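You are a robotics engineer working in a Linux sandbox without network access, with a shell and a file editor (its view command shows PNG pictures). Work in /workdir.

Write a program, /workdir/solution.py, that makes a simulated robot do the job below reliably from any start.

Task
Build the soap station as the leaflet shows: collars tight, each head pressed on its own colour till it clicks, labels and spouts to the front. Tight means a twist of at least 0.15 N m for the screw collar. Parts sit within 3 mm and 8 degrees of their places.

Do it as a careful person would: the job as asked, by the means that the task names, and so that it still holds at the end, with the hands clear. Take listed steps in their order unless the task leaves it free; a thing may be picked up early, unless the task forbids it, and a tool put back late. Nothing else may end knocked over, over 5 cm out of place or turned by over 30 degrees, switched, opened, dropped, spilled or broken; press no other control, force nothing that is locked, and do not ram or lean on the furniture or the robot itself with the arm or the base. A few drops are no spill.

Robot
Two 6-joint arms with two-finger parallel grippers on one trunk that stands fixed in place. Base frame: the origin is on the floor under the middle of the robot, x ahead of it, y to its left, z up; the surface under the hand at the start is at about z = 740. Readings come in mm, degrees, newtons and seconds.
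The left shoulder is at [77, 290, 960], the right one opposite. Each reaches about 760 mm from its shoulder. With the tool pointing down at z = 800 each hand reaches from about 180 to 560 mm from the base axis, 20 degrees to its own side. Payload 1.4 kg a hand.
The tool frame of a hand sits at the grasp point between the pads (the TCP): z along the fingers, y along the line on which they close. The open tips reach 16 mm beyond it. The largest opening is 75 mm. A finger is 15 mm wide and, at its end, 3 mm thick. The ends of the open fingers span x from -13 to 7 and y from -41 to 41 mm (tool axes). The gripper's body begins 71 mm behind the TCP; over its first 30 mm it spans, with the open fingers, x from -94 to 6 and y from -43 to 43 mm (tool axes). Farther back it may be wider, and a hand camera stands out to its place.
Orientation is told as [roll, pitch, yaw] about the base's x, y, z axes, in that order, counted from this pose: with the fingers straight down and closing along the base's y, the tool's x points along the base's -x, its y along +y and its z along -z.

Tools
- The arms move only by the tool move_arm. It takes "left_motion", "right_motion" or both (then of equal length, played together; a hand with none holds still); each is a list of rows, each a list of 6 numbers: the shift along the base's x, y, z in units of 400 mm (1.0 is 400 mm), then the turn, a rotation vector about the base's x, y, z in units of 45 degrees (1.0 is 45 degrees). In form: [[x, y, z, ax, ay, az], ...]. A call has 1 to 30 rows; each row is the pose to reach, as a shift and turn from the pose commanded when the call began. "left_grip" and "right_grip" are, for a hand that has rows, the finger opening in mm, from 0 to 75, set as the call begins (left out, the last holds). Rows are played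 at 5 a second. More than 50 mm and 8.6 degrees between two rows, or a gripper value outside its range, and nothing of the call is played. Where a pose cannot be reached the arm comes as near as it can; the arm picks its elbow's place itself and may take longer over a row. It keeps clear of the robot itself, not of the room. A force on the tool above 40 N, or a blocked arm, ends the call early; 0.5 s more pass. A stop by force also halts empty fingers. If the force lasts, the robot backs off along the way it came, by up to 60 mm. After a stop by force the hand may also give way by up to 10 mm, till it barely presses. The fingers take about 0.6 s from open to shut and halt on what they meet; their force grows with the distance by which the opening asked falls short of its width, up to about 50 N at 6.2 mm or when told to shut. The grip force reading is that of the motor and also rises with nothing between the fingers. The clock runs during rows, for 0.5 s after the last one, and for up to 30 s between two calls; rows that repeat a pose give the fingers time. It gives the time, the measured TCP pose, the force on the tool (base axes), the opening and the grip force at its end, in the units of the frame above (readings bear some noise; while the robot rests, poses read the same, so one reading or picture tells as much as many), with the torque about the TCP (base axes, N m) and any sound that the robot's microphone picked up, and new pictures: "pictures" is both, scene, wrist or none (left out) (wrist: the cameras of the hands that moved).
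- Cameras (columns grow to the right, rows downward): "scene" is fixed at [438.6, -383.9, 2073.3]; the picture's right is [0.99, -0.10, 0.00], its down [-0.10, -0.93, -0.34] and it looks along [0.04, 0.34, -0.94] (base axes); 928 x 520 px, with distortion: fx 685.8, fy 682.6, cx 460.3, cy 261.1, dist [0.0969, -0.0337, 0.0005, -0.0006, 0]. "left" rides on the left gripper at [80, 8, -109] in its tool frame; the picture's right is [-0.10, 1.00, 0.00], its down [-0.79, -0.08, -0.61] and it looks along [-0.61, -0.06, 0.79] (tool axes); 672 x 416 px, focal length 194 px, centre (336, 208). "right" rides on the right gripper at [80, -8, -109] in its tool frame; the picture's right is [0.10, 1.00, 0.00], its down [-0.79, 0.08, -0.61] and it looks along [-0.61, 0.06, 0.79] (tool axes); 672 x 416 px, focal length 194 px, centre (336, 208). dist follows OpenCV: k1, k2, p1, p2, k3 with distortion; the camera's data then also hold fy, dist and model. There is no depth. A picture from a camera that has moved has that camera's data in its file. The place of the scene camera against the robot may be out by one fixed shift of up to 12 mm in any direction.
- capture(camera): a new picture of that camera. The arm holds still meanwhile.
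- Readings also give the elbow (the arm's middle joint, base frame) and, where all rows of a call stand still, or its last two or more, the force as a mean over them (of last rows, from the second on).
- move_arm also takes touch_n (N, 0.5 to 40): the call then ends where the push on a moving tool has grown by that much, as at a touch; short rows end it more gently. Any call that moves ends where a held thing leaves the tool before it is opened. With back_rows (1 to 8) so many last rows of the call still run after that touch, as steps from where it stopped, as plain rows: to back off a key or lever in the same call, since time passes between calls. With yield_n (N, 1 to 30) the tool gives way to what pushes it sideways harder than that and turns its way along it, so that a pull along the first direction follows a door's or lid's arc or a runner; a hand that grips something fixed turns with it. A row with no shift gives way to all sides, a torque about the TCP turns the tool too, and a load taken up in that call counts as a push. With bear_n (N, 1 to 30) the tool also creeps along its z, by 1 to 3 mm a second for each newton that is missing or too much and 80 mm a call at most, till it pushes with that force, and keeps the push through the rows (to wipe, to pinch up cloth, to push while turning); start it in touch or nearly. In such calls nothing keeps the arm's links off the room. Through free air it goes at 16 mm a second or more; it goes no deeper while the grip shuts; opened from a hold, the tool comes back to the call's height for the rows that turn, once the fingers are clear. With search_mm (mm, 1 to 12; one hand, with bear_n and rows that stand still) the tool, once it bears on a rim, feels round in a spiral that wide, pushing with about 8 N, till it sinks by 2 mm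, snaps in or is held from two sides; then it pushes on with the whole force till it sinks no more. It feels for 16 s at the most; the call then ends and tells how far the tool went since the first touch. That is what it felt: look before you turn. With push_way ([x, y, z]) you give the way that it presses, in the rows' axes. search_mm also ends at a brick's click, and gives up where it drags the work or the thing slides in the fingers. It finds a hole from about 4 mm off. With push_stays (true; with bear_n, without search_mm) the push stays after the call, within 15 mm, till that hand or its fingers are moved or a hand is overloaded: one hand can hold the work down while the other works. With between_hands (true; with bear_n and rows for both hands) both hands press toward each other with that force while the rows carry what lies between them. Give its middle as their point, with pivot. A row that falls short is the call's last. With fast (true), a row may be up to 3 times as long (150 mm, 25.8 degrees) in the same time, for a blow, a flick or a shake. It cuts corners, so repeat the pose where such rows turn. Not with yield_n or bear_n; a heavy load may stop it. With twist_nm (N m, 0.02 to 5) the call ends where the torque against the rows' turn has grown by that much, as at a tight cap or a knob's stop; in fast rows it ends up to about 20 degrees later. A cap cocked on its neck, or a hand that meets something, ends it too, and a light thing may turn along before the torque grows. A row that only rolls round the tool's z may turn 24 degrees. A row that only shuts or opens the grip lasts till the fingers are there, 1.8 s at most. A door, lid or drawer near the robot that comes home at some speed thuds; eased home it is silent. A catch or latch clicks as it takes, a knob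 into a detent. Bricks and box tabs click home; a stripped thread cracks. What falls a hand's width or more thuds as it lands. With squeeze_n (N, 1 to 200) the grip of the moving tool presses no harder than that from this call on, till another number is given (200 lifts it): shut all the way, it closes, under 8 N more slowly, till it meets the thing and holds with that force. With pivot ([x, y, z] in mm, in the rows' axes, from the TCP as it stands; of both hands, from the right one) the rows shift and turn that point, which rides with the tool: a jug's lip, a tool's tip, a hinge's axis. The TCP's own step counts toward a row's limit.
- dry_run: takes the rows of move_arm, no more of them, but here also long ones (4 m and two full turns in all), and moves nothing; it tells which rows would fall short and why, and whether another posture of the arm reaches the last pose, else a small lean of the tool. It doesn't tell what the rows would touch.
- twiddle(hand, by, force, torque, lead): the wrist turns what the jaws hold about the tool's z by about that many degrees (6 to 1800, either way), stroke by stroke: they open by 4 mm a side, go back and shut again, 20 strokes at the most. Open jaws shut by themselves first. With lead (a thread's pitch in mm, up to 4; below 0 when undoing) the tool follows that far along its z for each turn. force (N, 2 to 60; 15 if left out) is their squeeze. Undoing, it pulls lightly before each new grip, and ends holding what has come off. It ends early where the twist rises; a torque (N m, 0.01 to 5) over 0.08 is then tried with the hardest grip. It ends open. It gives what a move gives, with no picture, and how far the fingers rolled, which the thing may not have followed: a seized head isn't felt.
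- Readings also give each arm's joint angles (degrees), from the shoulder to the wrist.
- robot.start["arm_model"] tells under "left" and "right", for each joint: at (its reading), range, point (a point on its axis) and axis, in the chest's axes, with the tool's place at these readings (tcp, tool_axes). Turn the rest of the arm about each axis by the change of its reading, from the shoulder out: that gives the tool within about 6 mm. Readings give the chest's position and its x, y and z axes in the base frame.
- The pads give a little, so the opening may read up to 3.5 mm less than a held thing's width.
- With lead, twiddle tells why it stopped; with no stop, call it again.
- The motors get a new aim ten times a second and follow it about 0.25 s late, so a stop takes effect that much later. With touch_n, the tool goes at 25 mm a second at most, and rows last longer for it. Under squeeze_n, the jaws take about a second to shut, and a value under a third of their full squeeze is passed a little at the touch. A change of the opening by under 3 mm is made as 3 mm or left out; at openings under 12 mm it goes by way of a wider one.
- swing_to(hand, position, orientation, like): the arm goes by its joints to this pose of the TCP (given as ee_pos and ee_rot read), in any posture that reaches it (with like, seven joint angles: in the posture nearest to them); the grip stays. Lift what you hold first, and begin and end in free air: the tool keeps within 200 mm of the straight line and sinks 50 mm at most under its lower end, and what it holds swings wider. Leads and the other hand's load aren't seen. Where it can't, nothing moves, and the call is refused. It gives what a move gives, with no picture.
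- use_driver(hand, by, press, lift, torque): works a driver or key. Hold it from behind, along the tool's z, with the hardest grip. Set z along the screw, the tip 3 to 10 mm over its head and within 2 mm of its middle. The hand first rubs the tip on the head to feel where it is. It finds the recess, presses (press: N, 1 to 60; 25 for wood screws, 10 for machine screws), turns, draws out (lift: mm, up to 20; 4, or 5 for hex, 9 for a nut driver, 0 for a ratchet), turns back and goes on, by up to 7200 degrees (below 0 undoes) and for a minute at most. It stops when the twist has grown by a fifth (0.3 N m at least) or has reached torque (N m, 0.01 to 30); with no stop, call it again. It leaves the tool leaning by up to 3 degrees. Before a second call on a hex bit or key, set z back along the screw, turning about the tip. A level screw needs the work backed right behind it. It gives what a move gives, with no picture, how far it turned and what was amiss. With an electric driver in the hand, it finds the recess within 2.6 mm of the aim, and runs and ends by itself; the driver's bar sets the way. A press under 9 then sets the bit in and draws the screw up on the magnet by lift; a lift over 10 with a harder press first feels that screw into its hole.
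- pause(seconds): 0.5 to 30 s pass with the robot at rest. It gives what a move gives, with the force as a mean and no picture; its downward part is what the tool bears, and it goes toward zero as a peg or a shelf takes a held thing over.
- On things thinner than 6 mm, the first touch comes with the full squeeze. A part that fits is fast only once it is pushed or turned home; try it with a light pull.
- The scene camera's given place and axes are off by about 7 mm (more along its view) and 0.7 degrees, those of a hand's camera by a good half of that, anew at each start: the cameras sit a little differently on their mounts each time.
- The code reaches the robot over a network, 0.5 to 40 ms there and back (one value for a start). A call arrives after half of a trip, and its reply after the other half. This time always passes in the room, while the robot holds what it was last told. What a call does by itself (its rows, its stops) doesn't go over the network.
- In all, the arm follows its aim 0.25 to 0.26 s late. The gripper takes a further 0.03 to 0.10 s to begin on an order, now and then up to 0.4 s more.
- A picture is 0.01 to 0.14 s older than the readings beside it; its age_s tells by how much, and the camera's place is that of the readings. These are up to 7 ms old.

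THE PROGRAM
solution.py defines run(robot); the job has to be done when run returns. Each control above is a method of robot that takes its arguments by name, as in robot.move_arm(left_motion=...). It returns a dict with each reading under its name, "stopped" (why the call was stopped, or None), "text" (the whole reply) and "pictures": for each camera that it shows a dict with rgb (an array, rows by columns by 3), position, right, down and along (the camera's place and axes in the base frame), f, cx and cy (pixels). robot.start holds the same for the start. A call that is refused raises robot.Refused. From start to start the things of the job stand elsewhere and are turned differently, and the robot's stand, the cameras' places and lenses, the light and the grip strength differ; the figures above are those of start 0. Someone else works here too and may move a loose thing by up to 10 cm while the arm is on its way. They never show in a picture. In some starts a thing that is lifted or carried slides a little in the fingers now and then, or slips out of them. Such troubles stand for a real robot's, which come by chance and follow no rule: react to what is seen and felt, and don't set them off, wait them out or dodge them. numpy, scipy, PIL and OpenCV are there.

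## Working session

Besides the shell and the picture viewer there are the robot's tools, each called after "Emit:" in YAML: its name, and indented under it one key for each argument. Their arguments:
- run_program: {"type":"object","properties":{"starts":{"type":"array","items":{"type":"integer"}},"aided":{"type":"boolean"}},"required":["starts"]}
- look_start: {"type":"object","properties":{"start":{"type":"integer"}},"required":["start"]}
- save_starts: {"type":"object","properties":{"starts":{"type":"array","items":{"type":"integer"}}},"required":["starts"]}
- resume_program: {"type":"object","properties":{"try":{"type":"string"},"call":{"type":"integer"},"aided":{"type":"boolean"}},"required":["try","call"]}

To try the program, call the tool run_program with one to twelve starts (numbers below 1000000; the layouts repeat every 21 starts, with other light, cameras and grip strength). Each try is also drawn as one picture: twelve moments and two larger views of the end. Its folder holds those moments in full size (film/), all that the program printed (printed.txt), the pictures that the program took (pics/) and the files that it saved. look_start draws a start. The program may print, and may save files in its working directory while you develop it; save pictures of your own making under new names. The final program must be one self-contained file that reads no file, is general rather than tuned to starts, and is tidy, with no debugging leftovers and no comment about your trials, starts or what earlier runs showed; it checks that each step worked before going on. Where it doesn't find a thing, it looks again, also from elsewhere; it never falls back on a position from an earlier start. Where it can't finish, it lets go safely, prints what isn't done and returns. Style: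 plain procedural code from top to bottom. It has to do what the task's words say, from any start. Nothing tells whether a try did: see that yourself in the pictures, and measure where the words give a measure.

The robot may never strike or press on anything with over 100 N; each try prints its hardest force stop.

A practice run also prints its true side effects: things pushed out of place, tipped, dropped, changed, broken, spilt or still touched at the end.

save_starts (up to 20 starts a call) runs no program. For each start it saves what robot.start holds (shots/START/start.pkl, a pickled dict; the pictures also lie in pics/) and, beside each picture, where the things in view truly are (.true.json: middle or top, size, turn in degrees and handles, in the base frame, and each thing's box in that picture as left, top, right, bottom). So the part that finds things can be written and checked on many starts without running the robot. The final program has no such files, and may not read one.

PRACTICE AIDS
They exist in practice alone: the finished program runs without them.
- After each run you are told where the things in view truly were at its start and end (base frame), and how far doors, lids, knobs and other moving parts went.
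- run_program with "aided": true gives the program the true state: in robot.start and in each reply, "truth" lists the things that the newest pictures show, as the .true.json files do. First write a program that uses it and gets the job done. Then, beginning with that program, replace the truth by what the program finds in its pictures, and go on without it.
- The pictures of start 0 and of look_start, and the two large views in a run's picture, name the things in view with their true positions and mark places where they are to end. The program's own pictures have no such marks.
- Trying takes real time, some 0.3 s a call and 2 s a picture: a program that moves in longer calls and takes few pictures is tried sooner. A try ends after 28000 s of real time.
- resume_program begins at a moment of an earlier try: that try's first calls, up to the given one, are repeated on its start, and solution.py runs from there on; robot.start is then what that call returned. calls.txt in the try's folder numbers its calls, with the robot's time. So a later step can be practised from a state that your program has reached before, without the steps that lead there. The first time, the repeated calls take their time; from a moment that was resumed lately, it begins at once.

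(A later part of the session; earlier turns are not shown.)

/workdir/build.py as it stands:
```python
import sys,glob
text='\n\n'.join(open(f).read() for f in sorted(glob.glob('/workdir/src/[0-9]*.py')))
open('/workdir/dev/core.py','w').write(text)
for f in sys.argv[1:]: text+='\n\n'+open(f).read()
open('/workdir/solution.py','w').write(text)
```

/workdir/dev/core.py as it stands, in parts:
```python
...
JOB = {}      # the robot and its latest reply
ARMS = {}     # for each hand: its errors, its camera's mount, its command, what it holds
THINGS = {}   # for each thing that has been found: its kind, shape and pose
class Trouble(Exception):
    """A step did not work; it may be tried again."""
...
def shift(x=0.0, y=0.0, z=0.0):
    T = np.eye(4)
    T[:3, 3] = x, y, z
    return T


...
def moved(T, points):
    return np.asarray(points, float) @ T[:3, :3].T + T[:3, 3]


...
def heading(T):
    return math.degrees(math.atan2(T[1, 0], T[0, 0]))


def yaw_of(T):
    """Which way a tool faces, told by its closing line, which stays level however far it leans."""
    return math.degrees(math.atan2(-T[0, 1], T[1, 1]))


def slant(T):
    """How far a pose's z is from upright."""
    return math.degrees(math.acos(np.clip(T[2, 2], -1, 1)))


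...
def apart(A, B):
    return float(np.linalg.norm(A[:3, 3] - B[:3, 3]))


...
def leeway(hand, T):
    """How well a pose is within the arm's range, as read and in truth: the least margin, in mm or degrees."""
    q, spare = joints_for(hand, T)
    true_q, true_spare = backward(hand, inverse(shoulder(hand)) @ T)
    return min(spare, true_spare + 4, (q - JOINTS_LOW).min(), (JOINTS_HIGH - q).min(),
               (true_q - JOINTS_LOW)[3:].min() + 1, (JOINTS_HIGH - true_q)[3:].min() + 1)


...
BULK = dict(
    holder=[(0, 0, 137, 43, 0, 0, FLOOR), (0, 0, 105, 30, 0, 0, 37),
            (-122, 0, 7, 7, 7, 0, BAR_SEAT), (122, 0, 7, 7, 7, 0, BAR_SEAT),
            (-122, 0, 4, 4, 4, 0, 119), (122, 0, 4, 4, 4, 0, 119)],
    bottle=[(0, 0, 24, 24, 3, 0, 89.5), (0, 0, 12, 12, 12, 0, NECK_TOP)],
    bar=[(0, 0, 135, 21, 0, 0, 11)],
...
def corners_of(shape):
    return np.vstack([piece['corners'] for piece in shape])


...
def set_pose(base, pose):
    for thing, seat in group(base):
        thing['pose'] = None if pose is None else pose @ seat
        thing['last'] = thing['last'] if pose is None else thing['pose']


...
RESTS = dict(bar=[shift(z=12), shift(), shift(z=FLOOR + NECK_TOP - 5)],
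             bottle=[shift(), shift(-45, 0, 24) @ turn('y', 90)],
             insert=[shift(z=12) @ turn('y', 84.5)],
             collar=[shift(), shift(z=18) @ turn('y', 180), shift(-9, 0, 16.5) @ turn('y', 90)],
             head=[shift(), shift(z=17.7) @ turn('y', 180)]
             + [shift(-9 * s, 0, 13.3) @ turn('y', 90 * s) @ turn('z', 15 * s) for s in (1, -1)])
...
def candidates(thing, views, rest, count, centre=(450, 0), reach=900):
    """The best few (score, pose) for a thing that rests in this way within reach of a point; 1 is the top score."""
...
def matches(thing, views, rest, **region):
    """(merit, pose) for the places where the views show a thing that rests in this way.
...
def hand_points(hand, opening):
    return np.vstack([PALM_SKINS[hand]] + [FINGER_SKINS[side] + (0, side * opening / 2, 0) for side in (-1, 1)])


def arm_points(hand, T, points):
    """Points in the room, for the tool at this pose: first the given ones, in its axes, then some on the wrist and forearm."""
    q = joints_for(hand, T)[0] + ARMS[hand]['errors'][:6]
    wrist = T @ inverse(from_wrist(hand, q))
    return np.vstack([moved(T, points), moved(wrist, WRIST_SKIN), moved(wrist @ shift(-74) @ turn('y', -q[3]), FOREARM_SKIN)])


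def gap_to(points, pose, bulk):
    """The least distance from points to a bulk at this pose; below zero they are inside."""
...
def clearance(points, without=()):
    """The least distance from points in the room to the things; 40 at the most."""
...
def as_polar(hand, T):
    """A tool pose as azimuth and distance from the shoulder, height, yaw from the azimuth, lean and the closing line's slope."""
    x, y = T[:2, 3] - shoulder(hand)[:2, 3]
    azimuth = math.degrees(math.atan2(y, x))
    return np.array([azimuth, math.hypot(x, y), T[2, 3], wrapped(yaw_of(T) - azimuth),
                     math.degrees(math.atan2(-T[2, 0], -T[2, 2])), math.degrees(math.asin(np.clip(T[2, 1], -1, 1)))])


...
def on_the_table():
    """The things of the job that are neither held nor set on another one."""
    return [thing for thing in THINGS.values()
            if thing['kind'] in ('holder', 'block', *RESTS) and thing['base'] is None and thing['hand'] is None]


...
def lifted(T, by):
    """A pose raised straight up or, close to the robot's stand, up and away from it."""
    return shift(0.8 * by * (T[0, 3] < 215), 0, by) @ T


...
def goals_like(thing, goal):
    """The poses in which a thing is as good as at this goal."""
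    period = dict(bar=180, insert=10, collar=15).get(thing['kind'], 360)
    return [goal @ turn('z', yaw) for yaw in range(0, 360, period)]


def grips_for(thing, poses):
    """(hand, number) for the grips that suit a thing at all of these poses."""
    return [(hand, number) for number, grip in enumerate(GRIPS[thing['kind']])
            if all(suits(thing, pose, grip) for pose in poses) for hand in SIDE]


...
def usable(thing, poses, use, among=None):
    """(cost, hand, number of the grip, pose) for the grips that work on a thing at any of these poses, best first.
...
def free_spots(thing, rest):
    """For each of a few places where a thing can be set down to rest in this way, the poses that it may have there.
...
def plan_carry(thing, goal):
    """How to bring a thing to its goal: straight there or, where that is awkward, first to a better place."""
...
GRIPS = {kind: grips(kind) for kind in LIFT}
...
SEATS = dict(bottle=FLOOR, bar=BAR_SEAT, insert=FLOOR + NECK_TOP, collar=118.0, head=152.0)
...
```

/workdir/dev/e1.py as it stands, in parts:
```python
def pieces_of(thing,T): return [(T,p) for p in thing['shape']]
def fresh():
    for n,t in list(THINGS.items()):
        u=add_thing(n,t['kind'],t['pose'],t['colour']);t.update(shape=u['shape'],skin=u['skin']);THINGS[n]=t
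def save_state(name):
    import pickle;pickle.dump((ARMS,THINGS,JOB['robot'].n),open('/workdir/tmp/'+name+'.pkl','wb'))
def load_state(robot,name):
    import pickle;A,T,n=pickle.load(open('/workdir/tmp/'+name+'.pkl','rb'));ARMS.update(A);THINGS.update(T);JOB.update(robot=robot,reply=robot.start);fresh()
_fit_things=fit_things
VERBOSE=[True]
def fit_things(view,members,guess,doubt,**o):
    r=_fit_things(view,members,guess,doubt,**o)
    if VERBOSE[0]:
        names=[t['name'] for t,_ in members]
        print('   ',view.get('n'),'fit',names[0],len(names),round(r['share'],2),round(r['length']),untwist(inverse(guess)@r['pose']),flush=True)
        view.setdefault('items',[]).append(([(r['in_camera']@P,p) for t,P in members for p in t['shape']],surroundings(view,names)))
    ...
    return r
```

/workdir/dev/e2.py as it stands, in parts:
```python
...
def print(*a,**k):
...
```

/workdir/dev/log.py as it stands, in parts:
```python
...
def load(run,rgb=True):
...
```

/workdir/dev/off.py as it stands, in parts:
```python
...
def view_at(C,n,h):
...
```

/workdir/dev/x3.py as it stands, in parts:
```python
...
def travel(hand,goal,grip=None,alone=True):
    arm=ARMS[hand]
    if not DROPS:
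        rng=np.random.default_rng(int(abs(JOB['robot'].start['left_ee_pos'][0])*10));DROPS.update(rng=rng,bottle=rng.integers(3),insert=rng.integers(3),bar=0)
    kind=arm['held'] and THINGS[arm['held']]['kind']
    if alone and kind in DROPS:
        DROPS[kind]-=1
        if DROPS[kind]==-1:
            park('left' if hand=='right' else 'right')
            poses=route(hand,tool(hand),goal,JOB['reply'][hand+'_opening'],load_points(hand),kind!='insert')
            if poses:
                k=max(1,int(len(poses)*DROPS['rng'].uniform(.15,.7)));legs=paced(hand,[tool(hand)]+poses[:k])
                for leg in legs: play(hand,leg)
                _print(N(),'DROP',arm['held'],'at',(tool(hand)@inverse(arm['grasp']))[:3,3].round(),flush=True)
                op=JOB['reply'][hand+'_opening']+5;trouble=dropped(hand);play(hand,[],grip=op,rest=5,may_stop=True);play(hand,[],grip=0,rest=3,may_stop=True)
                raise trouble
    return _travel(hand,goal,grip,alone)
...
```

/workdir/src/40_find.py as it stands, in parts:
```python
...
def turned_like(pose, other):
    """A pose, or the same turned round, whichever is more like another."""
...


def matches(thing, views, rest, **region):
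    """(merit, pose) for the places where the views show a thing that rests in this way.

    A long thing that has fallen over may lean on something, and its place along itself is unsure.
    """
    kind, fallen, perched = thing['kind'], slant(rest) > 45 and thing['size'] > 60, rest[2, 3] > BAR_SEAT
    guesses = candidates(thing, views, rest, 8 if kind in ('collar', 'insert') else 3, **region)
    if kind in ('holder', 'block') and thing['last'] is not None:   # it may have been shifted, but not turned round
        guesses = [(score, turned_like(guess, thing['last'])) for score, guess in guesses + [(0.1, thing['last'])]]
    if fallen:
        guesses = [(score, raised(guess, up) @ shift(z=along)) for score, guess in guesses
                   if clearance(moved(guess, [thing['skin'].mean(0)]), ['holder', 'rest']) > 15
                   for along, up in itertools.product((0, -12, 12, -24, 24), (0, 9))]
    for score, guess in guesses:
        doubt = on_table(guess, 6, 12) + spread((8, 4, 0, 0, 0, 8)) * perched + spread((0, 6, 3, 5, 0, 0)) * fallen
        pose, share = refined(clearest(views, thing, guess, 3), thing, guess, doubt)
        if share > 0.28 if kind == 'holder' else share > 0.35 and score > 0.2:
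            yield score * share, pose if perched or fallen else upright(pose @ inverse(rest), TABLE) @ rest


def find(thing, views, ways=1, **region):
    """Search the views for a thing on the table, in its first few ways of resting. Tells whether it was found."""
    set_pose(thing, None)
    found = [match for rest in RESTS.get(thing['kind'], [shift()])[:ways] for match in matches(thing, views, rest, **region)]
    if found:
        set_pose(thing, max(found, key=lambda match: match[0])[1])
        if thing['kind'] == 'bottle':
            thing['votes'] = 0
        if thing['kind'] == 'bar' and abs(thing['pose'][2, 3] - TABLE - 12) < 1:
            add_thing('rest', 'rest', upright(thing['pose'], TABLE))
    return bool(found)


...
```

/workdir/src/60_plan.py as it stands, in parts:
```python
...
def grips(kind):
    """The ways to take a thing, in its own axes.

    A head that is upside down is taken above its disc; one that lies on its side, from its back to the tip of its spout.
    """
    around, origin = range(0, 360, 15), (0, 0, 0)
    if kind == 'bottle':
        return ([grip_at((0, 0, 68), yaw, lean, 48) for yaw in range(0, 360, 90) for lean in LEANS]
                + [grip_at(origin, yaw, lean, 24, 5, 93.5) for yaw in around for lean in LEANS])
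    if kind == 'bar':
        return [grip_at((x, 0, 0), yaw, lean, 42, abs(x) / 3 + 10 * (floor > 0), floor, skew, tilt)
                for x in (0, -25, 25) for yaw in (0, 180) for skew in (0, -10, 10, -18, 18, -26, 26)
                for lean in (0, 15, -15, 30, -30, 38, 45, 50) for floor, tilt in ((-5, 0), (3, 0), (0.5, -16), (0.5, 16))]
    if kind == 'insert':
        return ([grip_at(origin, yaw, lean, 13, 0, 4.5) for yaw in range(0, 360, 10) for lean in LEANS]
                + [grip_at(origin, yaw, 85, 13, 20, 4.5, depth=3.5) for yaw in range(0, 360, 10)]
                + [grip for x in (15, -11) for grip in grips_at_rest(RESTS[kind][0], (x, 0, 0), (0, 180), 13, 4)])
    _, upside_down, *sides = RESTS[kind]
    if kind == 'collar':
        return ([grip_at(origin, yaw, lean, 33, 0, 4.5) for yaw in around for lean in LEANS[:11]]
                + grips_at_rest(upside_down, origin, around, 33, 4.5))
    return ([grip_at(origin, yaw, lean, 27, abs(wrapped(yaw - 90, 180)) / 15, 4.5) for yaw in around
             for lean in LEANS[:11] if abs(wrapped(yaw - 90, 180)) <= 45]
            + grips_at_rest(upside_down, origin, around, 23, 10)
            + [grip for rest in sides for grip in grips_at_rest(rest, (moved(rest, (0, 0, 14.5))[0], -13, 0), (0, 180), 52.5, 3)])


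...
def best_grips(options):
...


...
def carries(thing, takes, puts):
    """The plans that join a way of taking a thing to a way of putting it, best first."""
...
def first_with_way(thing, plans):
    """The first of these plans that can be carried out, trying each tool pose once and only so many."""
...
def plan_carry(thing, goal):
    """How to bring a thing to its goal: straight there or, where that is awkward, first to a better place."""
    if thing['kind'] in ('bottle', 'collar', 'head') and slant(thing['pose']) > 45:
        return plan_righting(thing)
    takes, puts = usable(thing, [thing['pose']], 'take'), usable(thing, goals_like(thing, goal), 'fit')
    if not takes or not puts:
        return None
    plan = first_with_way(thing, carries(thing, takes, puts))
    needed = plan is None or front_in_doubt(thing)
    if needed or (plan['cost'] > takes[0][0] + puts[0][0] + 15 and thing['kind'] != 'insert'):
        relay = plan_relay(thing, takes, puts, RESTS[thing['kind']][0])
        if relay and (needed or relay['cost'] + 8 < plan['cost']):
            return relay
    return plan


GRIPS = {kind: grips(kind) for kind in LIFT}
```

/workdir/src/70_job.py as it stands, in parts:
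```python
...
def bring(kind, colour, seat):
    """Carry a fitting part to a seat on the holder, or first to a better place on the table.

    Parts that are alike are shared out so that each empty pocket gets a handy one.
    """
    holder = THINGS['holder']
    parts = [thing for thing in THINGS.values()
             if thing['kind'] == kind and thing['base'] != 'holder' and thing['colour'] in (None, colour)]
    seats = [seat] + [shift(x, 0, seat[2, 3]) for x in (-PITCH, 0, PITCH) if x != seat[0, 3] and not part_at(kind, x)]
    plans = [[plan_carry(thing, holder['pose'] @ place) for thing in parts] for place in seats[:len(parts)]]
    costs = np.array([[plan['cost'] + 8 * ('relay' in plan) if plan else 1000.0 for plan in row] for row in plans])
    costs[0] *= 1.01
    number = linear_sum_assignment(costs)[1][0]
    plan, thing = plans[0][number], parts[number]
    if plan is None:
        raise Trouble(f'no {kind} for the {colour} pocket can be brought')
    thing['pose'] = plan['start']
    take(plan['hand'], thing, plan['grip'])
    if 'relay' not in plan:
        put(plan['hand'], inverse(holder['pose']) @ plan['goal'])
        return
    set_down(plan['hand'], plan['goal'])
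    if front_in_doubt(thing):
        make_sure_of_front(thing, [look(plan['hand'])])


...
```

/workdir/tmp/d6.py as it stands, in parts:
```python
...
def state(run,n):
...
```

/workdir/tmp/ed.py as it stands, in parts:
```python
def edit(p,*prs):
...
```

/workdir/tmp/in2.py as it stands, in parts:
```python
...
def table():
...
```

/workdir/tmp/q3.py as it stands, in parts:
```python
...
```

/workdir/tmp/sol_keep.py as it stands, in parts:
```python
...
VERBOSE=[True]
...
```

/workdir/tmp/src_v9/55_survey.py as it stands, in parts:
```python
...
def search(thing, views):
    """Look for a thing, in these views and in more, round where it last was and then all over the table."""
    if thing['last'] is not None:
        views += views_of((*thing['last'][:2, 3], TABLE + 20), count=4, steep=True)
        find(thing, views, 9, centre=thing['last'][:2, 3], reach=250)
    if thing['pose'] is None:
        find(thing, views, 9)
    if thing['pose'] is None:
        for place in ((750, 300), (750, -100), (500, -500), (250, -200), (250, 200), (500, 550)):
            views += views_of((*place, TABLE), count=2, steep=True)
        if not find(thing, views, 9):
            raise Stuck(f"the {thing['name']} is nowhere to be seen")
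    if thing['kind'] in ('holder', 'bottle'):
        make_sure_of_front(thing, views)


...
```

```bash
cd /workdir && cat > tmp/q4.py <<'E'
exec(open('/workdir/tmp/q3.py').read().split('for k in')[0])
rest=RESTS['insert'][0]
for pose in free_spots(thing,rest)[-1][:12:2]:
  for n in (573,575,561,560):
    g=GRIPS['insert'][n];T=pose@g['held'];pts=arm_points('right',T,hand_points('right',23))
    print(n,as_polar('right',T),round(leeway('right',T)),round(leeway('right',lifted(T,108))),round(pts[:,2].min()-740,1),round(gap_to(pts,pose,BULK['insert']),1),round(clearance(pts,[thing['name']]),1))
E
python tmp/q4.py | head -12
```

```text
573 [   0.   212.8  762.5 -180.    20.    -0. ] -61 -61 4.0 1.0 -4.8
575 [   0.   214.5  762.5 -180.    30.    -0. ] -61 -61 4.0 0.3 -16.9
561 [  0.  207.1 762.    0.   10.    0. ] 27 39 4.0 -0.3 -11.3
560 [  0. 209. 761.   0.   0.   0.] 37 37 4.0 -0.4 9.2
573 [  -1.7  216.5  762.5 -118.3   20.    -0. ] -9 -9 4.0 1.0 40.0
575 [  -1.3  217.3  762.5 -118.7   30.    -0. ] -17 -17 4.0 0.3 30.7
561 [ -3.  213.8 762.   63.   10.    0. ] 28 40 4.0 -0.3 40.0
560 [ -2.5 214.7 761.   62.5   0.    0. ] 34 38 4.0 -0.4 31.5
573 [ -1.6 223.7 762.5 -58.4  20.   -0. ] 26 38 4.0 1.0 34.0
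575 [ -1.2 222.8 762.5 -58.8  30.   -0. ] 22 34 4.0 0.3 26.5
561 [ -2.8 226.7 762.  122.8  10.    0. ] -1 -1 4.0 -0.3 40.0
560 [ -2.4 225.7 761.  122.4   0.    0. ] 7 7 4.0 -0.4 37.5
```

```bash
cd /workdir && sed -i 's/for x in (15, -11) for grip/for x in (15, -17) for grip/' src/60_plan.py && python build.py && python tmp/q3.py && python tmp/q.py 2>&1 | cut -c1-200
```

```text
    right True 59 575 take [ -1.8 454.  763.2 -73.7  30.4  -0.3] put [ -2.5 226.  762.5 -57.5  30.   -0. ] slant 84 [ 280. -300.  752.] 14
    right False 15 11 take [  3.9 212.2 761.1 116.1 -14.5   0. ] put [ 26.  390.5 887.4  37.7  70.    0. ] slant 0 [ 414.2 -121.9  870. ] 5
4 21 [546.3 -30.7]
    0.161 [545.9   1.4 746.4] 66 79
    0.149 [554.9  14.3 748.3] 65 79
    0.135 [549.7   2.8 742.8] 62 86
    0.115 [559.1  15.1 739. ] 67 84
3
   NONE
9 21 [462.7 -28.4]
    0.315 [354.7  57.9 767.8] 116 98
    0.314 [354.7  57.9 767.8] 116 98
    0.313 [355.2  58.4 768.2] 116 98
    0.31 [355.1  58.4 768.2] 117 98
    0.295 [355.3  58.7 768.3] 117 98
3
    right True 19 w 48 take [ 51.7 467.9 774.4  64.7 -12.8  -0.7] put [ 35.9 478.9 772.   84.1  -5.    0. ] slant 90
    left True 4 w 48 take [-39.2 497.6 769.1 -20.8  50.    0. ] put [ -14.9  328.5  814.1 -105.1  -40.     0. ] slant 0
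    left False 4 w 48 take [-14.9 328.5 814.1  74.9  40.    0. ] put [-57.6 604.8 826.1 -17.3  40.    0. ] slant 0
16 21 [ 528.8 -359. ]
    0.294 [ 518.8 -333.7  749.8] 105 85
    0.28 [ 521.  -334.2  748.5] 105 85
    0.181 [ 524.  -338.2  746.5] 112 81
    0.18 [ 519.1 -349.1  750.5] 107 84
    0.158 [ 524.1 -362.6  748.7] 106 83
5
    right True 59 w 13 take [ -1.8 454.  763.2 -73.7  30.4  -0.3] put [ -2.5 226.  762.5 -57.5  30.   -0. ] slant 84
    right False 15 w 13 take [  3.9 212.2 761.1 116.1 -14.5   0. ] put [ 26.  390.5 887.4  37.7  70.    0. ] slant 0
```

```bash
cd /workdir && sed -i 's/,insert=rng.integers(3),bar=0)/,insert=rng.integers(3))/' dev/x3.py && python build.py dev/aid.py dev/e1.py dev/e2.py dev/x3.py
```

```text
(no output)
```

Emit:
run_program:
  starts: [16,9,1,22]
  aided: true

```text
start 16: the program ran to its end; ended at 976 s after 569 calls; force stops 0; side effects: none; picture: runs/060_start16/film.png
truly, at the start (base frame, mm): soap station holder middle [418.0, -198.0, 799.0], turned -86.0 degrees; locking bar middle [543.0, -184.0, 757.0], turned -77.0 degrees; soap bottle middle [671.0, 87.0, 799.0], turned -94.0 degrees; pump insert middle [581.0, -403.0, 808.0], turned -87.0 degrees; lotion bottle middle [253.0, -160.0, 799.0], turned -116.0 degrees; pump insert middle [584.0, -463.0, 808.0], turned -87.0 degrees; gel bottle middle [542.0, 98.0, 799.0], turned 19.0 degrees; pump insert middle [587.0, -523.0, 808.0], turned -87.0 degrees; screw collar middle [455.0, -415.0, 749.0], turned -109.0 degrees; pump head middle [314.0, -35.0, 749.0], turned 58.0 degrees; screw collar middle [359.0, -388.0, 749.0], turned -140.0 degrees; pump head middle [464.0, 22.0, 749.0], turned -115.0 degrees; screw collar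 middle [272.0, -547.0, 749.0], turned 133.0 degrees; pump head middle [307.0, 196.0, 749.0], turned -33.0 degrees; pump holder middle [584.0, -463.0, 790.0], turned -87.0 degrees; bar rest middle [543.0, -184.0, 746.0], turned -77.0 degrees
truly, at the end (base frame, mm): soap station holder middle [418.0, -198.0, 799.0], turned -86.0 degrees; locking bar middle [417.0, -198.0, 848.0], turned -86.0 degrees; soap bottle middle [413.0, -122.0, 811.0], turned -86.0 degrees; pump insert middle [422.0, -272.0, 838.0], turned -89.0 degrees; lotion bottle middle [418.0, -198.0, 811.0], turned -86.0 degrees; pump insert middle [417.0, -198.0, 838.0], turned -84.0 degrees; gel bottle middle [423.0, -273.0, 811.0], turned -86.0 degrees; pump insert middle [298.0, -445.0, 749.0], turned -84.0 degrees; screw collar middle [455.0, -415.0, 749.0], turned -109.0 degrees; pump head middle [314.0, -35.0, 749.0], turned 58.0 degrees; screw collar middle [359.0, -388.0, 749.0], turned -140.0 degrees; pump head middle [464.0, 22.0, 749.0], turned -115.0 degrees; screw collar middle [272.0, -547.0, 749.0], turned 133.0 degrees; pump head middle [307.0, 196.0, 749.0], turned -33.0 degrees; pump holder middle [584.0, -463.0, 790.0], turned -87.0 degrees; bar rest middle [543.0, -184.0, 746.0], turned -77.0 degrees
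81 DROP teal bottle at [524.  17. 905.]
83 Trouble: the teal bottle slipped out of the fingers
441 DROP insert 1 at [ 545. -431.  978.]
443 Trouble: the insert 1 slipped out of the fingers
563 Trouble: no insert for the purple pocket can be brought
564 Trouble: no insert for the purple pocket can be brought
564 Trouble: no insert for the purple pocket can be brought
564 Trouble: no insert for the purple pocket can be brought
568 Trouble: no insert for the purple pocket can be brought
568 Trouble: no insert for the purple pocket can be brought
568 Trouble: no insert for the purple pocket can be brought
568 Trouble: no insert for the purple pocket can be brought
568 Not done: the insert for the purple pocket could not be fitted, and the steps after it are left
569 569 END 976 s; fitted 6

start 9: the program ran to its end; ended at 1106 s after 645 calls; force stops 0; side effects: none; picture: runs/060_start9/film.png
truly, at the start (base frame, mm): soap station holder middle [365.0, -143.0, 799.0], turned -75.0 degrees; locking bar middle [555.0, -154.0, 757.0], turned -100.0 degrees; soap bottle middle [539.0, 51.0, 799.0], turned 21.0 degrees; pump insert middle [630.0, -354.0, 808.0], turned -125.0 degrees; lotion bottle middle [533.0, 322.0, 799.0], turned 71.0 degrees; pump insert middle [596.0, -403.0, 808.0], turned -125.0 degrees; gel bottle middle [540.0, 159.0, 799.0], turned -30.0 degrees; pump insert middle [561.0, -452.0, 808.0], turned -125.0 degrees; screw collar middle [306.0, -364.0, 749.0], turned -164.0 degrees; pump head middle [448.0, 61.0, 749.0], turned -117.0 degrees; screw collar middle [447.0, -345.0, 749.0], turned -65.0 degrees; pump head middle [416.0, 159.0, 749.0], turned -83.0 degrees; screw collar middle [363.0, -385.0, 749.0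], turned -82.0 degrees; pump head middle [437.0, 294.0, 749.0], turned 154.0 degrees; bar rest middle [555.0, -154.0, 746.0], turned -100.0 degrees; pump holder middle [596.0, -403.0, 790.0], turned -125.0 degrees
truly, at the end (base frame, mm): soap station holder middle [365.0, -143.0, 799.0], turned -75.0 degrees; locking bar middle [365.0, -143.0, 848.0], turned -75.0 degrees; soap bottle middle [346.0, -71.0, 811.0], turned -75.0 degrees; pump insert middle [366.0, -141.0, 838.0], turned -123.0 degrees; lotion bottle middle [366.0, -142.0, 811.0], turned -75.0 degrees; pump insert middle [383.0, -216.0, 838.0], turned -123.0 degrees; gel bottle middle [384.0, -216.0, 811.0], turned -75.0 degrees; pump insert middle [347.0, -70.0, 838.0], turned 171.0 degrees; screw collar middle [306.0, -364.0, 749.0], turned -164.0 degrees; pump head middle [485.0, 81.0, 749.0], turned 146.0 degrees; screw collar middle [447.0, -345.0, 749.0], turned -65.0 degrees; pump head middle [416.0, 159.0, 749.0], turned -83.0 degrees; screw collar middle [363.0, -385.0, 749.0], turned -82.0 degrees; pump head middle [437.0, 294.0, 749.0], turned 154.0 degrees; pump holder middle [596.0, -403.0, 790.0], turned -125.0 degrees
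86 DROP teal bottle at [462. -29. 878.]
88 Trouble: the teal bottle slipped out of the fingers
386 DROP insert 1 at [ 511. -341.  977.]
388 Trouble: the insert 1 slipped out of the fingers
645 645 END 1106 s; fitted 7

start 1: the program ran to its end; ended at 982 s after 564 calls; force stops 0; side effects: none; picture: runs/060_start1/film.png
truly, at the start (base frame, mm): soap station holder middle [428.0, 101.0, 799.0], turned -93.0 degrees; locking bar middle [552.0, 123.0, 757.0], turned -89.0 degrees; soap bottle middle [317.0, 323.0, 799.0], turned 109.0 degrees; pump insert middle [575.0, -117.0, 808.0], turned -73.0 degrees; lotion bottle middle [609.0, 594.0, 799.0], turned -46.0 degrees; pump insert middle [593.0, -175.0, 808.0], turned -73.0 degrees; gel bottle middle [613.0, 300.0, 799.0], turned 91.0 degrees; pump insert middle [611.0, -232.0, 808.0], turned -73.0 degrees; screw collar middle [484.0, -105.0, 749.0], turned 117.0 degrees; pump head middle [431.0, 276.0, 749.0], turned -106.0 degrees; screw collar middle [402.0, -84.0, 749.0], turned -102.0 degrees; pump head middle [515.0, 342.0, 749.0], turned 110.0 degrees; screw collar middle [467.0, -248.0, 749.0], turned -60.0 degrees; pump head middle [450.0, 553.0, 749.0], turned 40.0 degrees; pump holder middle [593.0, -175.0, 790.0], turned -73.0 degrees
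truly, at the end (base frame, mm): soap station holder middle [428.0, 101.0, 799.0], turned -93.0 degrees; locking bar middle [429.0, 100.0, 848.0], turned -93.0 degrees; soap bottle middle [432.0, 177.0, 811.0], turned -93.0 degrees; pump insert middle [428.0, 100.0, 838.0], turned -73.0 degrees; lotion bottle middle [429.0, 100.0, 811.0], turned -93.0 degrees; pump insert middle [431.0, 177.0, 838.0], turned -74.0 degrees; gel bottle middle [424.0, 27.0, 811.0], turned -93.0 degrees; pump insert middle [460.0, -291.0, 749.0], turned -41.0 degrees; screw collar middle [484.0, -105.0, 749.0], turned 117.0 degrees; pump head middle [431.0, 276.0, 749.0], turned -106.0 degrees; screw collar middle [402.0, -84.0, 749.0], turned -102.0 degrees; pump head middle [515.0, 342.0, 749.0], turned 110.0 degrees; screw collar middle [463.0, -244.0, 749.0], turned -64.0 degrees; pump head middle [450.0, 553.0, 749.0], turned 40.0 degrees
82 DROP purple bottle at [375. 274. 877.]
84 Trouble: the purple bottle slipped out of the fingers
385 DROP insert 1 at [ 596. -102.  999.]
387 Trouble: the insert 1 slipped out of the fingers
557 Trouble: no insert for the teal pocket can be brought
558 Trouble: no insert for the teal pocket can be brought
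558 Trouble: no insert for the teal pocket can be brought
558 Trouble: no insert for the teal pocket can be brought
562 Trouble: no insert for the teal pocket can be brought
562 Trouble: no insert for the teal pocket can be brought
562 Trouble: no insert for the teal pocket can be brought
562 Trouble: no insert for the teal pocket can be brought
562 Not done: the insert for the teal pocket could not be fitted, and the steps after it are left
564 564 END 982 s; fitted 6

start 22: the program ran to its end; ended at 465 s after 273 calls; force stops 0; side effects: none; picture: runs/060_start22/film.png
truly, at the start (base frame, mm): soap station holder middle [428.0, 101.0, 799.0], turned -93.0 degrees; locking bar middle [552.0, 123.0, 757.0], turned -89.0 degrees; soap bottle middle [317.0, 323.0, 799.0], turned 109.0 degrees; pump insert middle [575.0, -117.0, 808.0], turned -73.0 degrees; lotion bottle middle [609.0, 594.0, 799.0], turned -46.0 degrees; pump insert middle [593.0, -175.0, 808.0], turned -73.0 degrees; gel bottle middle [613.0, 300.0, 799.0], turned 91.0 degrees; pump insert middle [611.0, -232.0, 808.0], turned -73.0 degrees; screw collar middle [484.0, -105.0, 749.0], turned 117.0 degrees; pump head middle [431.0, 276.0, 749.0], turned -106.0 degrees; screw collar middle [402.0, -84.0, 749.0], turned -102.0 degrees; pump head middle [515.0, 342.0, 749.0], turned 110.0 degrees; screw collar middle [467.0, -248.0, 749.0], turned -60.0 degrees; pump head middle [450.0, 553.0, 749.0], turned 40.0 degrees; pump holder middle [593.0, -175.0, 790.0], turned -73.0 degrees
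truly, at the end (base frame, mm): soap station holder middle [428.0, 101.0, 799.0], turned -93.0 degrees; locking bar middle [552.0, 123.0, 757.0], turned -89.0 degrees; soap bottle middle [432.0, 177.0, 811.0], turned -93.0 degrees; pump insert middle [575.0, -117.0, 808.0], turned -73.0 degrees; lotion bottle middle [427.0, 101.0, 811.0], turned -93.0 degrees; pump insert middle [593.0, -175.0, 808.0], turned -73.0 degrees; gel bottle middle [465.0, 282.0, 764.0], turned 146.0 degrees; pump insert middle [611.0, -232.0, 808.0], turned -73.0 degrees; screw collar middle [484.0, -105.0, 749.0], turned 117.0 degrees; pump head middle [386.0, 272.0, 749.0], turned 133.0 degrees; screw collar middle [402.0, -84.0, 749.0], turned -102.0 degrees; pump head middle [520.0, 348.0, 749.0], turned 112.0 degrees; screw collar middle [467.0, -248.0, 749.0], turned -60.0 degrees; pump head middle [450.0, 553.0, 749.0], turned 40.0 degrees; pump holder middle [593.0, -175.0, 790.0], turned -73.0 degrees
159 DROP teal bottle at [500. 314. 893.]
161 Trouble: the teal bottle slipped out of the fingers
272 Not done: the teal bottle is nowhere to be seen, and the steps after it are left
273 273 END 465 s; fitted 2
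```

```bash
cd /workdir && cat > tmp/q5.py <<'E'
exec(open('/workdir/tmp/d6.py').read().split('if __name__')[0]);VERBOSE[0]=False;fit_things=_fit_things
meets_body=lambda h,p:False
for run,n,x in (('runs/060_start16',568,-75),('runs/060_start1',562,75)):
    C=load(run,False);state(run,n);thing=THINGS['insert 1'];JOB['reply']=[c[3] for c in C if 'left_ee_pos' in c[3]][-1]
    goal=THINGS['holder']['pose']@shift(x,0,SEATS['insert']);c=corners_of(thing['shape']);mid=(c.min(0)+c.max(0))/2
    print(run,moved(thing['pose'],mid),thing['pose'][:3,2].round(2),thing['pose'][:3,3],thing['pose'][:3,0].round(2))
    takes,puts=usable(thing,[thing['pose']],'take'),usable(thing,goals_like(thing,goal),'fit');print(len(takes),len(puts))
    for h,k in grips_for(thing,[thing['pose']]):
        if h=='right' and k>=540:
            g=GRIPS['insert'][k];T=thing['pose']@g['pose'];pts=arm_points(h,T,hand_points(h,g['opening']))
            if leeway(h,T)>0: print(k,as_polar(h,T),round(leeway(h,T)),'table',round(pts[:,2].min()-740,1),'own',round(gap_to(pts,thing['pose'],BULK['insert']),1),'clear',round(clearance(pts,[thing['name']]),1))
    for k in range(3):
        p=plan_carry(thing,goal)
        if p is None: print('   NONE');break
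        print('   ',p['hand'],'relay' in p,round(p['cost']),p['number'],'take',as_polar(p['hand'],p['start']@p['grip']['pose']),'put',as_polar(p['hand'],p['goal']@p['grip']['held']),'slant',round(slant(p['goal'])),p['goal'][:3,3])
        if 'relay' not in p: break
        set_pose(thing,p['goal'])
E
python tmp/q5.py
```

```text
runs/060_start16 [ 711.7 -507.8  753. ] [0.8 0.6 0.1] [ 738.  -490.1  754.7] [ 0.1  0.  -1. ]
0 8854
   NONE
runs/060_start1 [ 463.  -291.3  749. ] [0.6 0.8 0.1] [ 482.  -266.1  752.6] [ 0.1  0.1 -1. ]
0 8505
540 [  6.1 433.3 761.9  47.    1.   -0.4] 38 table 4.6 own 6.0 clear -8.5
541 [  5.9 432.  762.9  47.2  11.   -0.4] 50 table 4.7 own 5.7 clear -8.8
542 [  6.3 434.6 762.9  46.8  -9.   -0.4] 24 table 4.9 own 5.5 clear -15.2
543 [  5.7 430.7 763.4  47.3  21.   -0.4] 62 table 4.7 own 4.9 clear -8.4
544 [  6.4 435.9 763.3  46.6 -19.   -0.4] 6 table 4.9 own 4.6 clear -22.6
545 [  5.5 429.6 763.3  47.5  31.   -0.4] 65 table 4.7 own 4.1 clear -8.5
547 [  5.4 428.5 762.6  47.7  41.   -0.4] 56 table 4.7 own 3.5 clear -8.3
549 [  5.2 427.6 761.4  47.8  51.   -0.4] 47 table 4.8 own 2.9 clear -8.5
560 [  2.8 412.1 761.3  50.2   1.   -0.4] 43 table 4.1 own 4.1 clear -3.9
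561 [  2.6 410.9 762.3  50.4  11.   -0.4] 54 table 4.1 own 6.2 clear -2.3
562 [  3.  413.4 762.3  50.   -9.   -0.4] 30 table 4.3 own 3.2 clear -4.9
563 [  2.4 409.7 762.8  50.6  21.   -0.4] 64 table 4.1 own 6.8 clear -1.7
564 [  3.2 414.5 762.8  49.8 -19.   -0.4] 16 table 4.3 own 2.7 clear -6.4
565 [  2.2 408.6 762.7  50.8  31.   -0.4] 64 table 4.1 own 7.9 clear -1.0
567 [  2.1 407.6 762.   51.   41.   -0.4] 54 table 4.2 own 8.0 clear -1.0
569 [  1.9 406.8 760.8  51.1  51.   -0.4] 45 table 4.2 own 8.0 clear -0.8
574 [   2.4  409.7  762.6 -129.4  -21.     0.4] 1 table 4.1 own 8.0 clear -0.9
576 [   2.2  408.6  762.4 -129.2  -31.     0.4] 2 table 4.1 own 7.9 clear -1.3
578 [   2.1  407.6  761.7 -129.   -41.     0.4] 3 table 4.2 own 7.7 clear -1.3
   NONE
```

```bash
cd /workdir && grep -nE "search|state|look_round|DROP" runs/060_start16/log.txt | tail -12; grep -nE "search|state|look_round" runs/060_start22/log.txt | tail -8; cat > tmp/q6.py <<'E'
exec(open('/workdir/tmp/d6.py').read().split('if __name__')[0]);VERBOSE[0]=False;fit_things=_fit_things
import re
for s,name in ((16,'insert 1'),(22,'teal bottle'),(1,'insert 1'),(9,'insert 1')):
  run=f'runs/060_start{s}';C=load(run);L=open(run+'/log.txt').read()
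  sn=int(re.findall(r'(\d+) search '+name,L)[-1]);sts=[int(x) for x in re.findall(r'(\d+) state',L)];a=max(x for x in sts if x<sn);b=min([x for x in sts if x>sn]+[len(C)])
  state(run,a);thing=THINGS[name]
  for A in ARMS.values(): A.update(held=None,grasp=None)
  views=[view_at(C,n,kw['camera']) for n,nm,kw,r in C if a<n<b and nm=='capture'];print(s,a,b,len(views),thing['last'][:2,3],'leaflet',THINGS['leaflet']['pose'][:2,3],heading(THINGS['leaflet']['pose']))
  c=corners_of(thing['shape']);mid=(c.min(0)+c.max(0))/2
  for sc,p in candidates(thing,views,RESTS[thing['kind']][-1],5): print('  cand',round(sc,2),moved(p,mid),round(yaw_of(p)),round(clearance(moved(p, [thing['skin'].mean(0)]), ['holder', 'rest'])))
  M=sorted(matches(thing,views,RESTS[thing['kind']][-1]),key=lambda m:-m[0])
  for m,p in M[:12:2]: print('   ',round(m,3),moved(p,mid),round(yaw_of(p)),round(slant(p)))
E
python tmp/q6.py
```

```text
264:375 state 609 s cpu 67
269:377 state 610 s cpu 67
319:424 state 704 s cpu 98
324:426 state 704 s cpu 98
337:443 state 744 s cpu 113
339:445 look_round 
340:500 search insert 1
391:561 state 934 s cpu 132
396:563 state 935 s cpu 132
398:564 state 941 s cpu 136
406:566 state 954 s cpu 149
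411:568 state 956 s cpu 149
6:66 state 130 s cpu 31
41:103 state 189 s cpu 34
47:105 state 190 s cpu 35
82:142 state 247 s cpu 37
88:144 state 248 s cpu 38
102:161 state 278 s cpu 41
104:163 look_round 
105:217 search teal bottle
16 443 561 28 [ 545.3 -430.7] leaflet [ 692. -272.] -91.99999999999999
  cand 0.48 [ 295.7 -444.   749. ] 180 40
  cand 0.41 [ 735.4 -515.8  749. ] 150 15
  cand 0.4 [ 747.7 -496.   749. ] 180 2
  cand 0.35 [ 700.8 -505.5  749. ] 10 10
  cand 0.33 [ 250.3 -454.8  749. ] 20 40
    0.339 [ 300.7 -447.3  748.4] -177 85
    0.331 [ 300.2 -447.4  748.4] -180 83
    0.187 [ 274.7 -435.6  747.3] 173 85
    0.179 [ 311.8 -449.4  740.1] 171 81
    0.126 [ 902.1 -480.5  754.3] 177 81
    0.119 [ 914.4 -479.1  746.1] 177 83
22 161 274 34 [499.8 314.2] leaflet [808. 128.] -84.00000000000003
  cand 0.39 [464.8 279.8 764. ] -120 15
  cand 0.36 [498.2 311.9 764. ] 0 16
  cand 0.36 [469.8 312.1 764. ] 180 23
  cand 0.35 [479.2 304.2 764. ] 60 24
  cand 0.35 [475.8 315.2 764. ] 150 21
1 387 506 28 [ 595.9 -102.3] leaflet [808. 128.] -84.00000000000003
  cand 0.49 [ 459.7 -296.2  749. ] 50 20
  cand 0.45 [ 496.2 -255.7  749. ] -140 8
  cand 0.36 [220.  580.3 749. ] 90 40
  cand 0.33 [218.5 627.2 749. ] -80 40
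  cand 0.33 [ 224.  -560.3  749. ] -90 40
    0.406 [ 463.  -291.3  749. ] 53 83
    0.405 [ 463.  -291.1  749.3] 53 83
    0.404 [ 463.3 -291.6  748.5] 53 84
    0.401 [ 462.9 -293.2  747.9] 52 85
    0.243 [ 454.  -303.1  747.9] 51 86
9 388 505 28 [ 510.9 -340.9] leaflet [720. -48.] -84.00000000000003
  cand 0.55 [ 491.8 -307.4  749. ] 120 40
  cand 0.45 [ 473.2 -262.3  749. ] -70 40
  cand 0.29 [ 489.5 -264.8  749. ] -100 40
  cand 0.29 [ 485.2 -290.3  749. ] -70 40
  cand 0.28 [254.5 -87.2 749. ] 80 40
    0.454 [ 493.4 -311.4  749.8] 118 84
    0.439 [ 495.9 -310.7  751.6] 118 85
    0.425 [ 495.7 -309.7  751.2] 118 85
    0.368 [ 492.7 -315.7  754.4] 120 80
    0.196 [ 484.6 -298.6  750.1] 121 82
    0.182 [ 470.  -262.7  753.7] -69 84
```

```bash
cd /workdir && cat > tmp/e.py <<'E'
exec(open('tmp/ed.py').read())
edit('src/40_find.py',
("def matches(thing, views, rest, **region):","def matches(thing, views, rest):"),
('''    guesses = candidates(thing, views, rest, 8 if kind in ('collar', 'insert') else 3, **region)
    if kind in ('holder', 'block') and thing['last'] is not None:   # it may have been shifted, but not turned round
        guesses = [(score, turned_like(guess, thing['last'])) for score, guess in guesses + [(0.1, thing['last'])]]
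''','''    count, last = 8 if kind in ('collar', 'insert') else 3, thing['last']
    guesses = candidates(thing, views, rest, count)
    if last is not None:
        guesses = ([guess for guess in guesses if math.dist(guess[1][:2, 3], last[:2, 3]) > 200]
                   + candidates(thing, views, rest, count, last[:2, 3], 200))
    if last is not None and kind in ('holder', 'block'):   # it may have been shifted, but not turned round
        guesses = [(score, turned_like(guess, last)) for score, guess in guesses + [(0.1, last)]]
'''),
("['holder', 'rest']) > 15","['holder', 'rest']) > 2"),
('''        if share > 0.28 if kind == 'holder' else share > 0.35 and score > 0.2:
            yield score * share, pose''','''        nearness = 1 if last is None else 600 / (600 + math.dist(pose[:2, 3], last[:2, 3]))
        if share > 0.28 if kind == 'holder' else share > 0.35 and score > 0.2:
            yield score * share * nearness, pose'''),
("def find(thing, views, ways=1, **region):","def find(thing, views, ways=1):"),
("matches(thing, views, rest, **region)]","matches(thing, views, rest)]"))
edit('src/55_survey.py',
('''        find(thing, views, 9, centre=thing['last'][:2, 3], reach=250)
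    if thing['pose'] is None:
        find(thing, views, 9)
    if thing['pose'] is None:
''','''    if not find(thing, views, 9):
'''))
E
python tmp/e.py; python build.py; cat > tmp/q6.py <<'E'
exec(open('/workdir/tmp/d6.py').read().split('if __name__')[0]);VERBOSE[0]=False;fit_things=_fit_things
import re
runs=sorted(glob.glob('runs/060_*')+glob.glob('runs/054_*')+glob.glob('runs/05[13]_*')+glob.glob('runs/04[56]_*')+glob.glob('runs/039*'))
for run in runs[int(sys.argv[1])::2]:
  L=open(run+'/log.txt').read();C=None
  for sn,name in re.findall(r'(\d+) search (.*)',L):
    sn=int(sn);C=C or load(run)
    sts=[int(x) for x in re.findall(r'(\d+) state',L)]
    if not sts or sn<sts[0]: continue
    a=max(x for x in sts if x<sn);b=min([x for x in sts if x>sn]+[len(C)])
    try: state(run,b if b<len(C) else a)
    except Exception as e: continue
    thing=THINGS[name];after=thing['pose'];state(run,a);thing=THINGS[name]
    for A in ARMS.values(): A.update(held=None,grasp=None)
    for t in THINGS.values(): t['hand']=None
    nxt=min([int(x) for x in re.findall(r'(\d+) (?:take |check|tighten|press)',L) if int(x)>sn]+[b])
    try: views=[view_at(C,n,kw['camera']) for n,nm,kw,r in C if a<n<=nxt and nm=='capture']
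    except Exception as e: print(run,'skip',e);continue
    c=corners_of(thing['shape']);mid=(c.min(0)+c.max(0))/2;t0=time.time();set_pose(thing,None)
    M=sorted([m for r in RESTS.get(thing['kind'],[shift()]) for m in matches(thing,views,r)],key=lambda m:-m[0])
    far=[m for m in M if np.linalg.norm(moved(m[1],mid)-moved(M[0][1],mid))>45]
    print(run[5:],sn,name,len(views),'then',None if after is None else moved(after,mid),'now',[(round(m,2),moved(p,mid),round(slant(p))) for m,p in M[:1]+far[:1]],round(time.time()-t0),flush=True)
E
(python tmp/q6.py 0 > tmp/o0.txt 2>&1 & python tmp/q6.py 1 > tmp/o1.txt 2>&1; wait); cat tmp/o0.txt tmp/o1.txt | sed 's/array//g' | cut -c1-210
```

```text
039_start210 354 bar 22 then [452.  -69.7 856.3] now [(0.19, ([451. , -68.8, 855.8]), 4)] 5
039_start210 828 holder 22 then [450.3 -69.3 805. ] now [(0.05, ([450.3, -69.3, 805. ]), 0)] 9
045_start231 91 holder 22 then [ 436.3 -135.6  805. ] now [(0.32, ([ 436.3, -135.6,  805. ]), 0), (0.11, ([370.7, -99.5, 805. ]), 0)] 2
046_start234 1033 purple head 21 then [412.5 193.9 748.9] now [(0.47, ([412.5, 193.9, 748.9]), 180)] 9
051_start234 462 purple bottle 12 then [ 416.5 -102.8  811.2] now [] 4
051_start234 474 purple head 12 then [ 465.  -340.2  748.9] now [(0.26, ([ 468.4, -342.7,  748.9]), 180)] 8
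051_start234 833 collar 2 8 then [ 389.5 -286.   749. ] now [] 4
051_start234 1181 collar 3 0 then None now [] 0
051_start234 1296 holder 0 then None now [] 6
054_start16 140 teal bottle 21 then [339.9  80.  799.2] now [(0.26, ([480.8,  94.3, 762.7]), 89)] 5
054_start16 382 bar 21 then [ 419.  -196.8  847.5] now [(0.39, ([ 520.2, -187. ,  757.5]), 0), (0.19, ([ 529.4, -235.7,  745.5]), 0)] 5
054_start16 567 insert 1 21 then [ 767.5 -491.4  749. ] now [(0.27, ([ 518.8, -333.7,  749.8]), 85), (0.11, ([ 509.8, -270.7,  738.9]), 85)] 11
054_start9 143 teal bottle 33 then None now [(0.25, ([355.1,  58.2, 768.1]), 98)] 6
060_start16 139 teal bottle 22 then [439.9 159.9 799.2] now [(0.23, ([454.6, 163.7, 763.5]), 89)] 5
060_start16 500 insert 1 22 then [ 711.7 -507.8  753. ] now [(0.28, ([ 299. , -444.7,  751.3]), 85), (0.25, ([ 734.8, -499.6,  747.4]), 85)] 8
060_start9 144 teal bottle 22 then [379.9 219.9 799.2] now [(0.26, ([407. ,  97.3, 764.4]), 89)] 5
060_start9 445 insert 1 22 then [ 493.4 -311.4  749.8] now [(0.41, ([ 493.4, -311.4,  749.8]), 84), (0.17, ([ 470.1, -262.6,  753.6]), 86)] 10
045_start234 82 teal bottle 21 then [333.  169.1 799.2] now [(0.19, ([333.1, 169. , 799.2]), 0)] 4
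045_start234 204 holder 22 then [342.7 -38.8 805. ] now [(0.32, ([342.7, -38.8, 805. ]), 0), (0.12, ([367. ,  31.9, 805. ]), 0)] 2
046_start231 146 holder 22 then [401.8 -85.9 805. ] now [(0.3, ([401.8, -85.9, 805. ]), 0), (0.11, ([ 470.3, -120.9,  805. ]), 0)] 3
046_start250 609 holder 22 then [352.6  22.7 805. ] now [(0.1, ([352.6,  22.7, 805. ]), 0)] 10
053_start234 626 collar 2 21 then None now [(0.4, ([ 388.2, -287.1,  749. ]), 0), (0.27, ([ 298.9, -100.1,  749. ]), 0)] 6
053_start234 901 holder 0 then None now [] 1
054_start4 135 purple bottle 21 then [398.8 169.3 811.2] now [(0.31, ([356.7, 463.5, 799.2]), 0)] 4
054_start4 341 bar 21 then [395.8  94.4 847.5] now [(0.34, ([536.4, 102.9, 757.5]), 0), (0.16, ([542.7,  41.6, 757.5]), 0)] 6
054_start4 510 insert 1 33 then None now [] 6
060_start1 140 purple bottle 22 then [433.1 175.3 811.2] now [(0.3, ([376.4, 274.6, 799.2]), 0)] 5
060_start1 444 insert 1 22 then [ 463.  -291.3  749. ] now [(0.3, ([ 463. , -291.3,  749. ]), 83)] 13
060_start22 217 teal bottle 34 then None now [(0.18, ([469.5, 279.7, 763.2]), 90)] 6
```

```bash
cd /workdir && cat > tmp/e.py <<'E'
exec(open('tmp/ed.py').read())
edit('src/40_find.py',
("['holder', 'rest']) > 2","['holder', 'rest']) > (15 if kind == 'insert' else 2)"))
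edit('src/60_plan.py',
('''GRIPS = {kind''','''def plan_clearing(thing):
    """A collar or head that stands close by a thing and the plan for setting it aside, or None."""
    points = moved(thing['pose'], thing['skin'])
    gaps = {other['name']: gap_to(points, other['pose'], BULK[other['kind']]) for other in on_the_table()
            if other is not thing and other['kind'] in ('collar', 'head') and slant(other['pose']) < 45}
    for other in (THINGS[name] for name in sorted(gaps, key=gaps.get) if gaps[name] < 40):
        takes = usable(other, [other['pose']], 'take')
        spots = [pose for pose in sum(free_spots(other, shift()), []) if apart(pose, other['pose']) > 60]
        plan = first_with_way(other, carries(other, takes, usable(other, spots, 'leave', best_grips(takes))))
        if plan:
            return other, dict(plan, relay=True)
    return None


GRIPS = {kind'''))
edit('src/70_job.py',
('''    """Carry a fitting part to a seat on the holder, or first to a better place on the table.
''','''    """Carry a fitting part to a seat on the holder, or first to a better place, or else make room round it.
'''),
('''    plan, thing = plans[0][number], parts[number]
    if plan is None:
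        raise Trouble(f'no {kind} for the {colour} pocket can be brought')
''','''    choice = (parts[number], plans[0][number]) if plans[0][number] else plan_clearing(parts[number])
    if choice is None:
        raise Trouble(f'no {kind} for the {colour} pocket can be brought')
    thing, plan = choice
'''))
E
python tmp/e.py; python build.py; cat > tmp/q5.py <<'E'
exec(open('/workdir/tmp/d6.py').read().split('if __name__')[0]);VERBOSE[0]=False;fit_things=_fit_things
meets_body=lambda h,p:False
for run,n,x in (('runs/060_start1',562,75),):
    C=load(run,False);state(run,n);thing=THINGS['insert 1'];JOB['reply']=[c[3] for c in C if 'left_ee_pos' in c[3]][-1]
    goal=THINGS['holder']['pose']@shift(x,0,SEATS['insert'])
    for k in range(4):
        p=plan_carry(thing,goal);o,p=(thing,p) if p else plan_clearing(thing)
        print('   ',o['name'],p['hand'],'relay' in p,round(p['cost']),p['number'],'take',as_polar(p['hand'],p['start']@p['grip']['pose']),'put',as_polar(p['hand'],p['goal']@p['grip']['held']),'slant',round(slant(p['goal'])),p['goal'][:3,3])
        if 'relay' not in p: break
        set_pose(o,p['goal'])
E
python tmp/q5.py;  python build.py dev/aid.py dev/e1.py dev/e2.py dev/x3.py
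```

```text
    collar 1 right True 12 236 take [  7.8 409.4 763.  -52.7  30.    0. ] put [ 17.  352.5 763.  -62.   30.    0. ] slant 0 [ 400. -200.  740.]
    insert 1 right False 42 539 take [  6.  429.8 766.3  45.9   1.6 -10.4] put [ 40.7 480.4 883.5  46.3  85.    0. ] slant 0 [425.1  25.5 870. ]
```

```bash
cd /workdir && sed -i "s/+ 15 and thing\['kind'\] != 'insert'):/+ 15 and thing['base'] is None):/" src/60_plan.py && python build.py && python tmp/q5.py;  python build.py dev/aid.py dev/e1.py dev/e2.py dev/x3.py
```

```text
    collar 1 right True 12 236 take [  7.8 409.4 763.  -52.7  30.    0. ] put [ 17.  352.5 763.  -62.   30.    0. ] slant 0 [ 400. -200.  740.]
    insert 1 right False 42 539 take [  6.  429.8 766.3  45.9   1.6 -10.4] put [ 40.7 480.4 883.5  46.3  85.    0. ] slant 0 [425.1  25.5 870. ]
```

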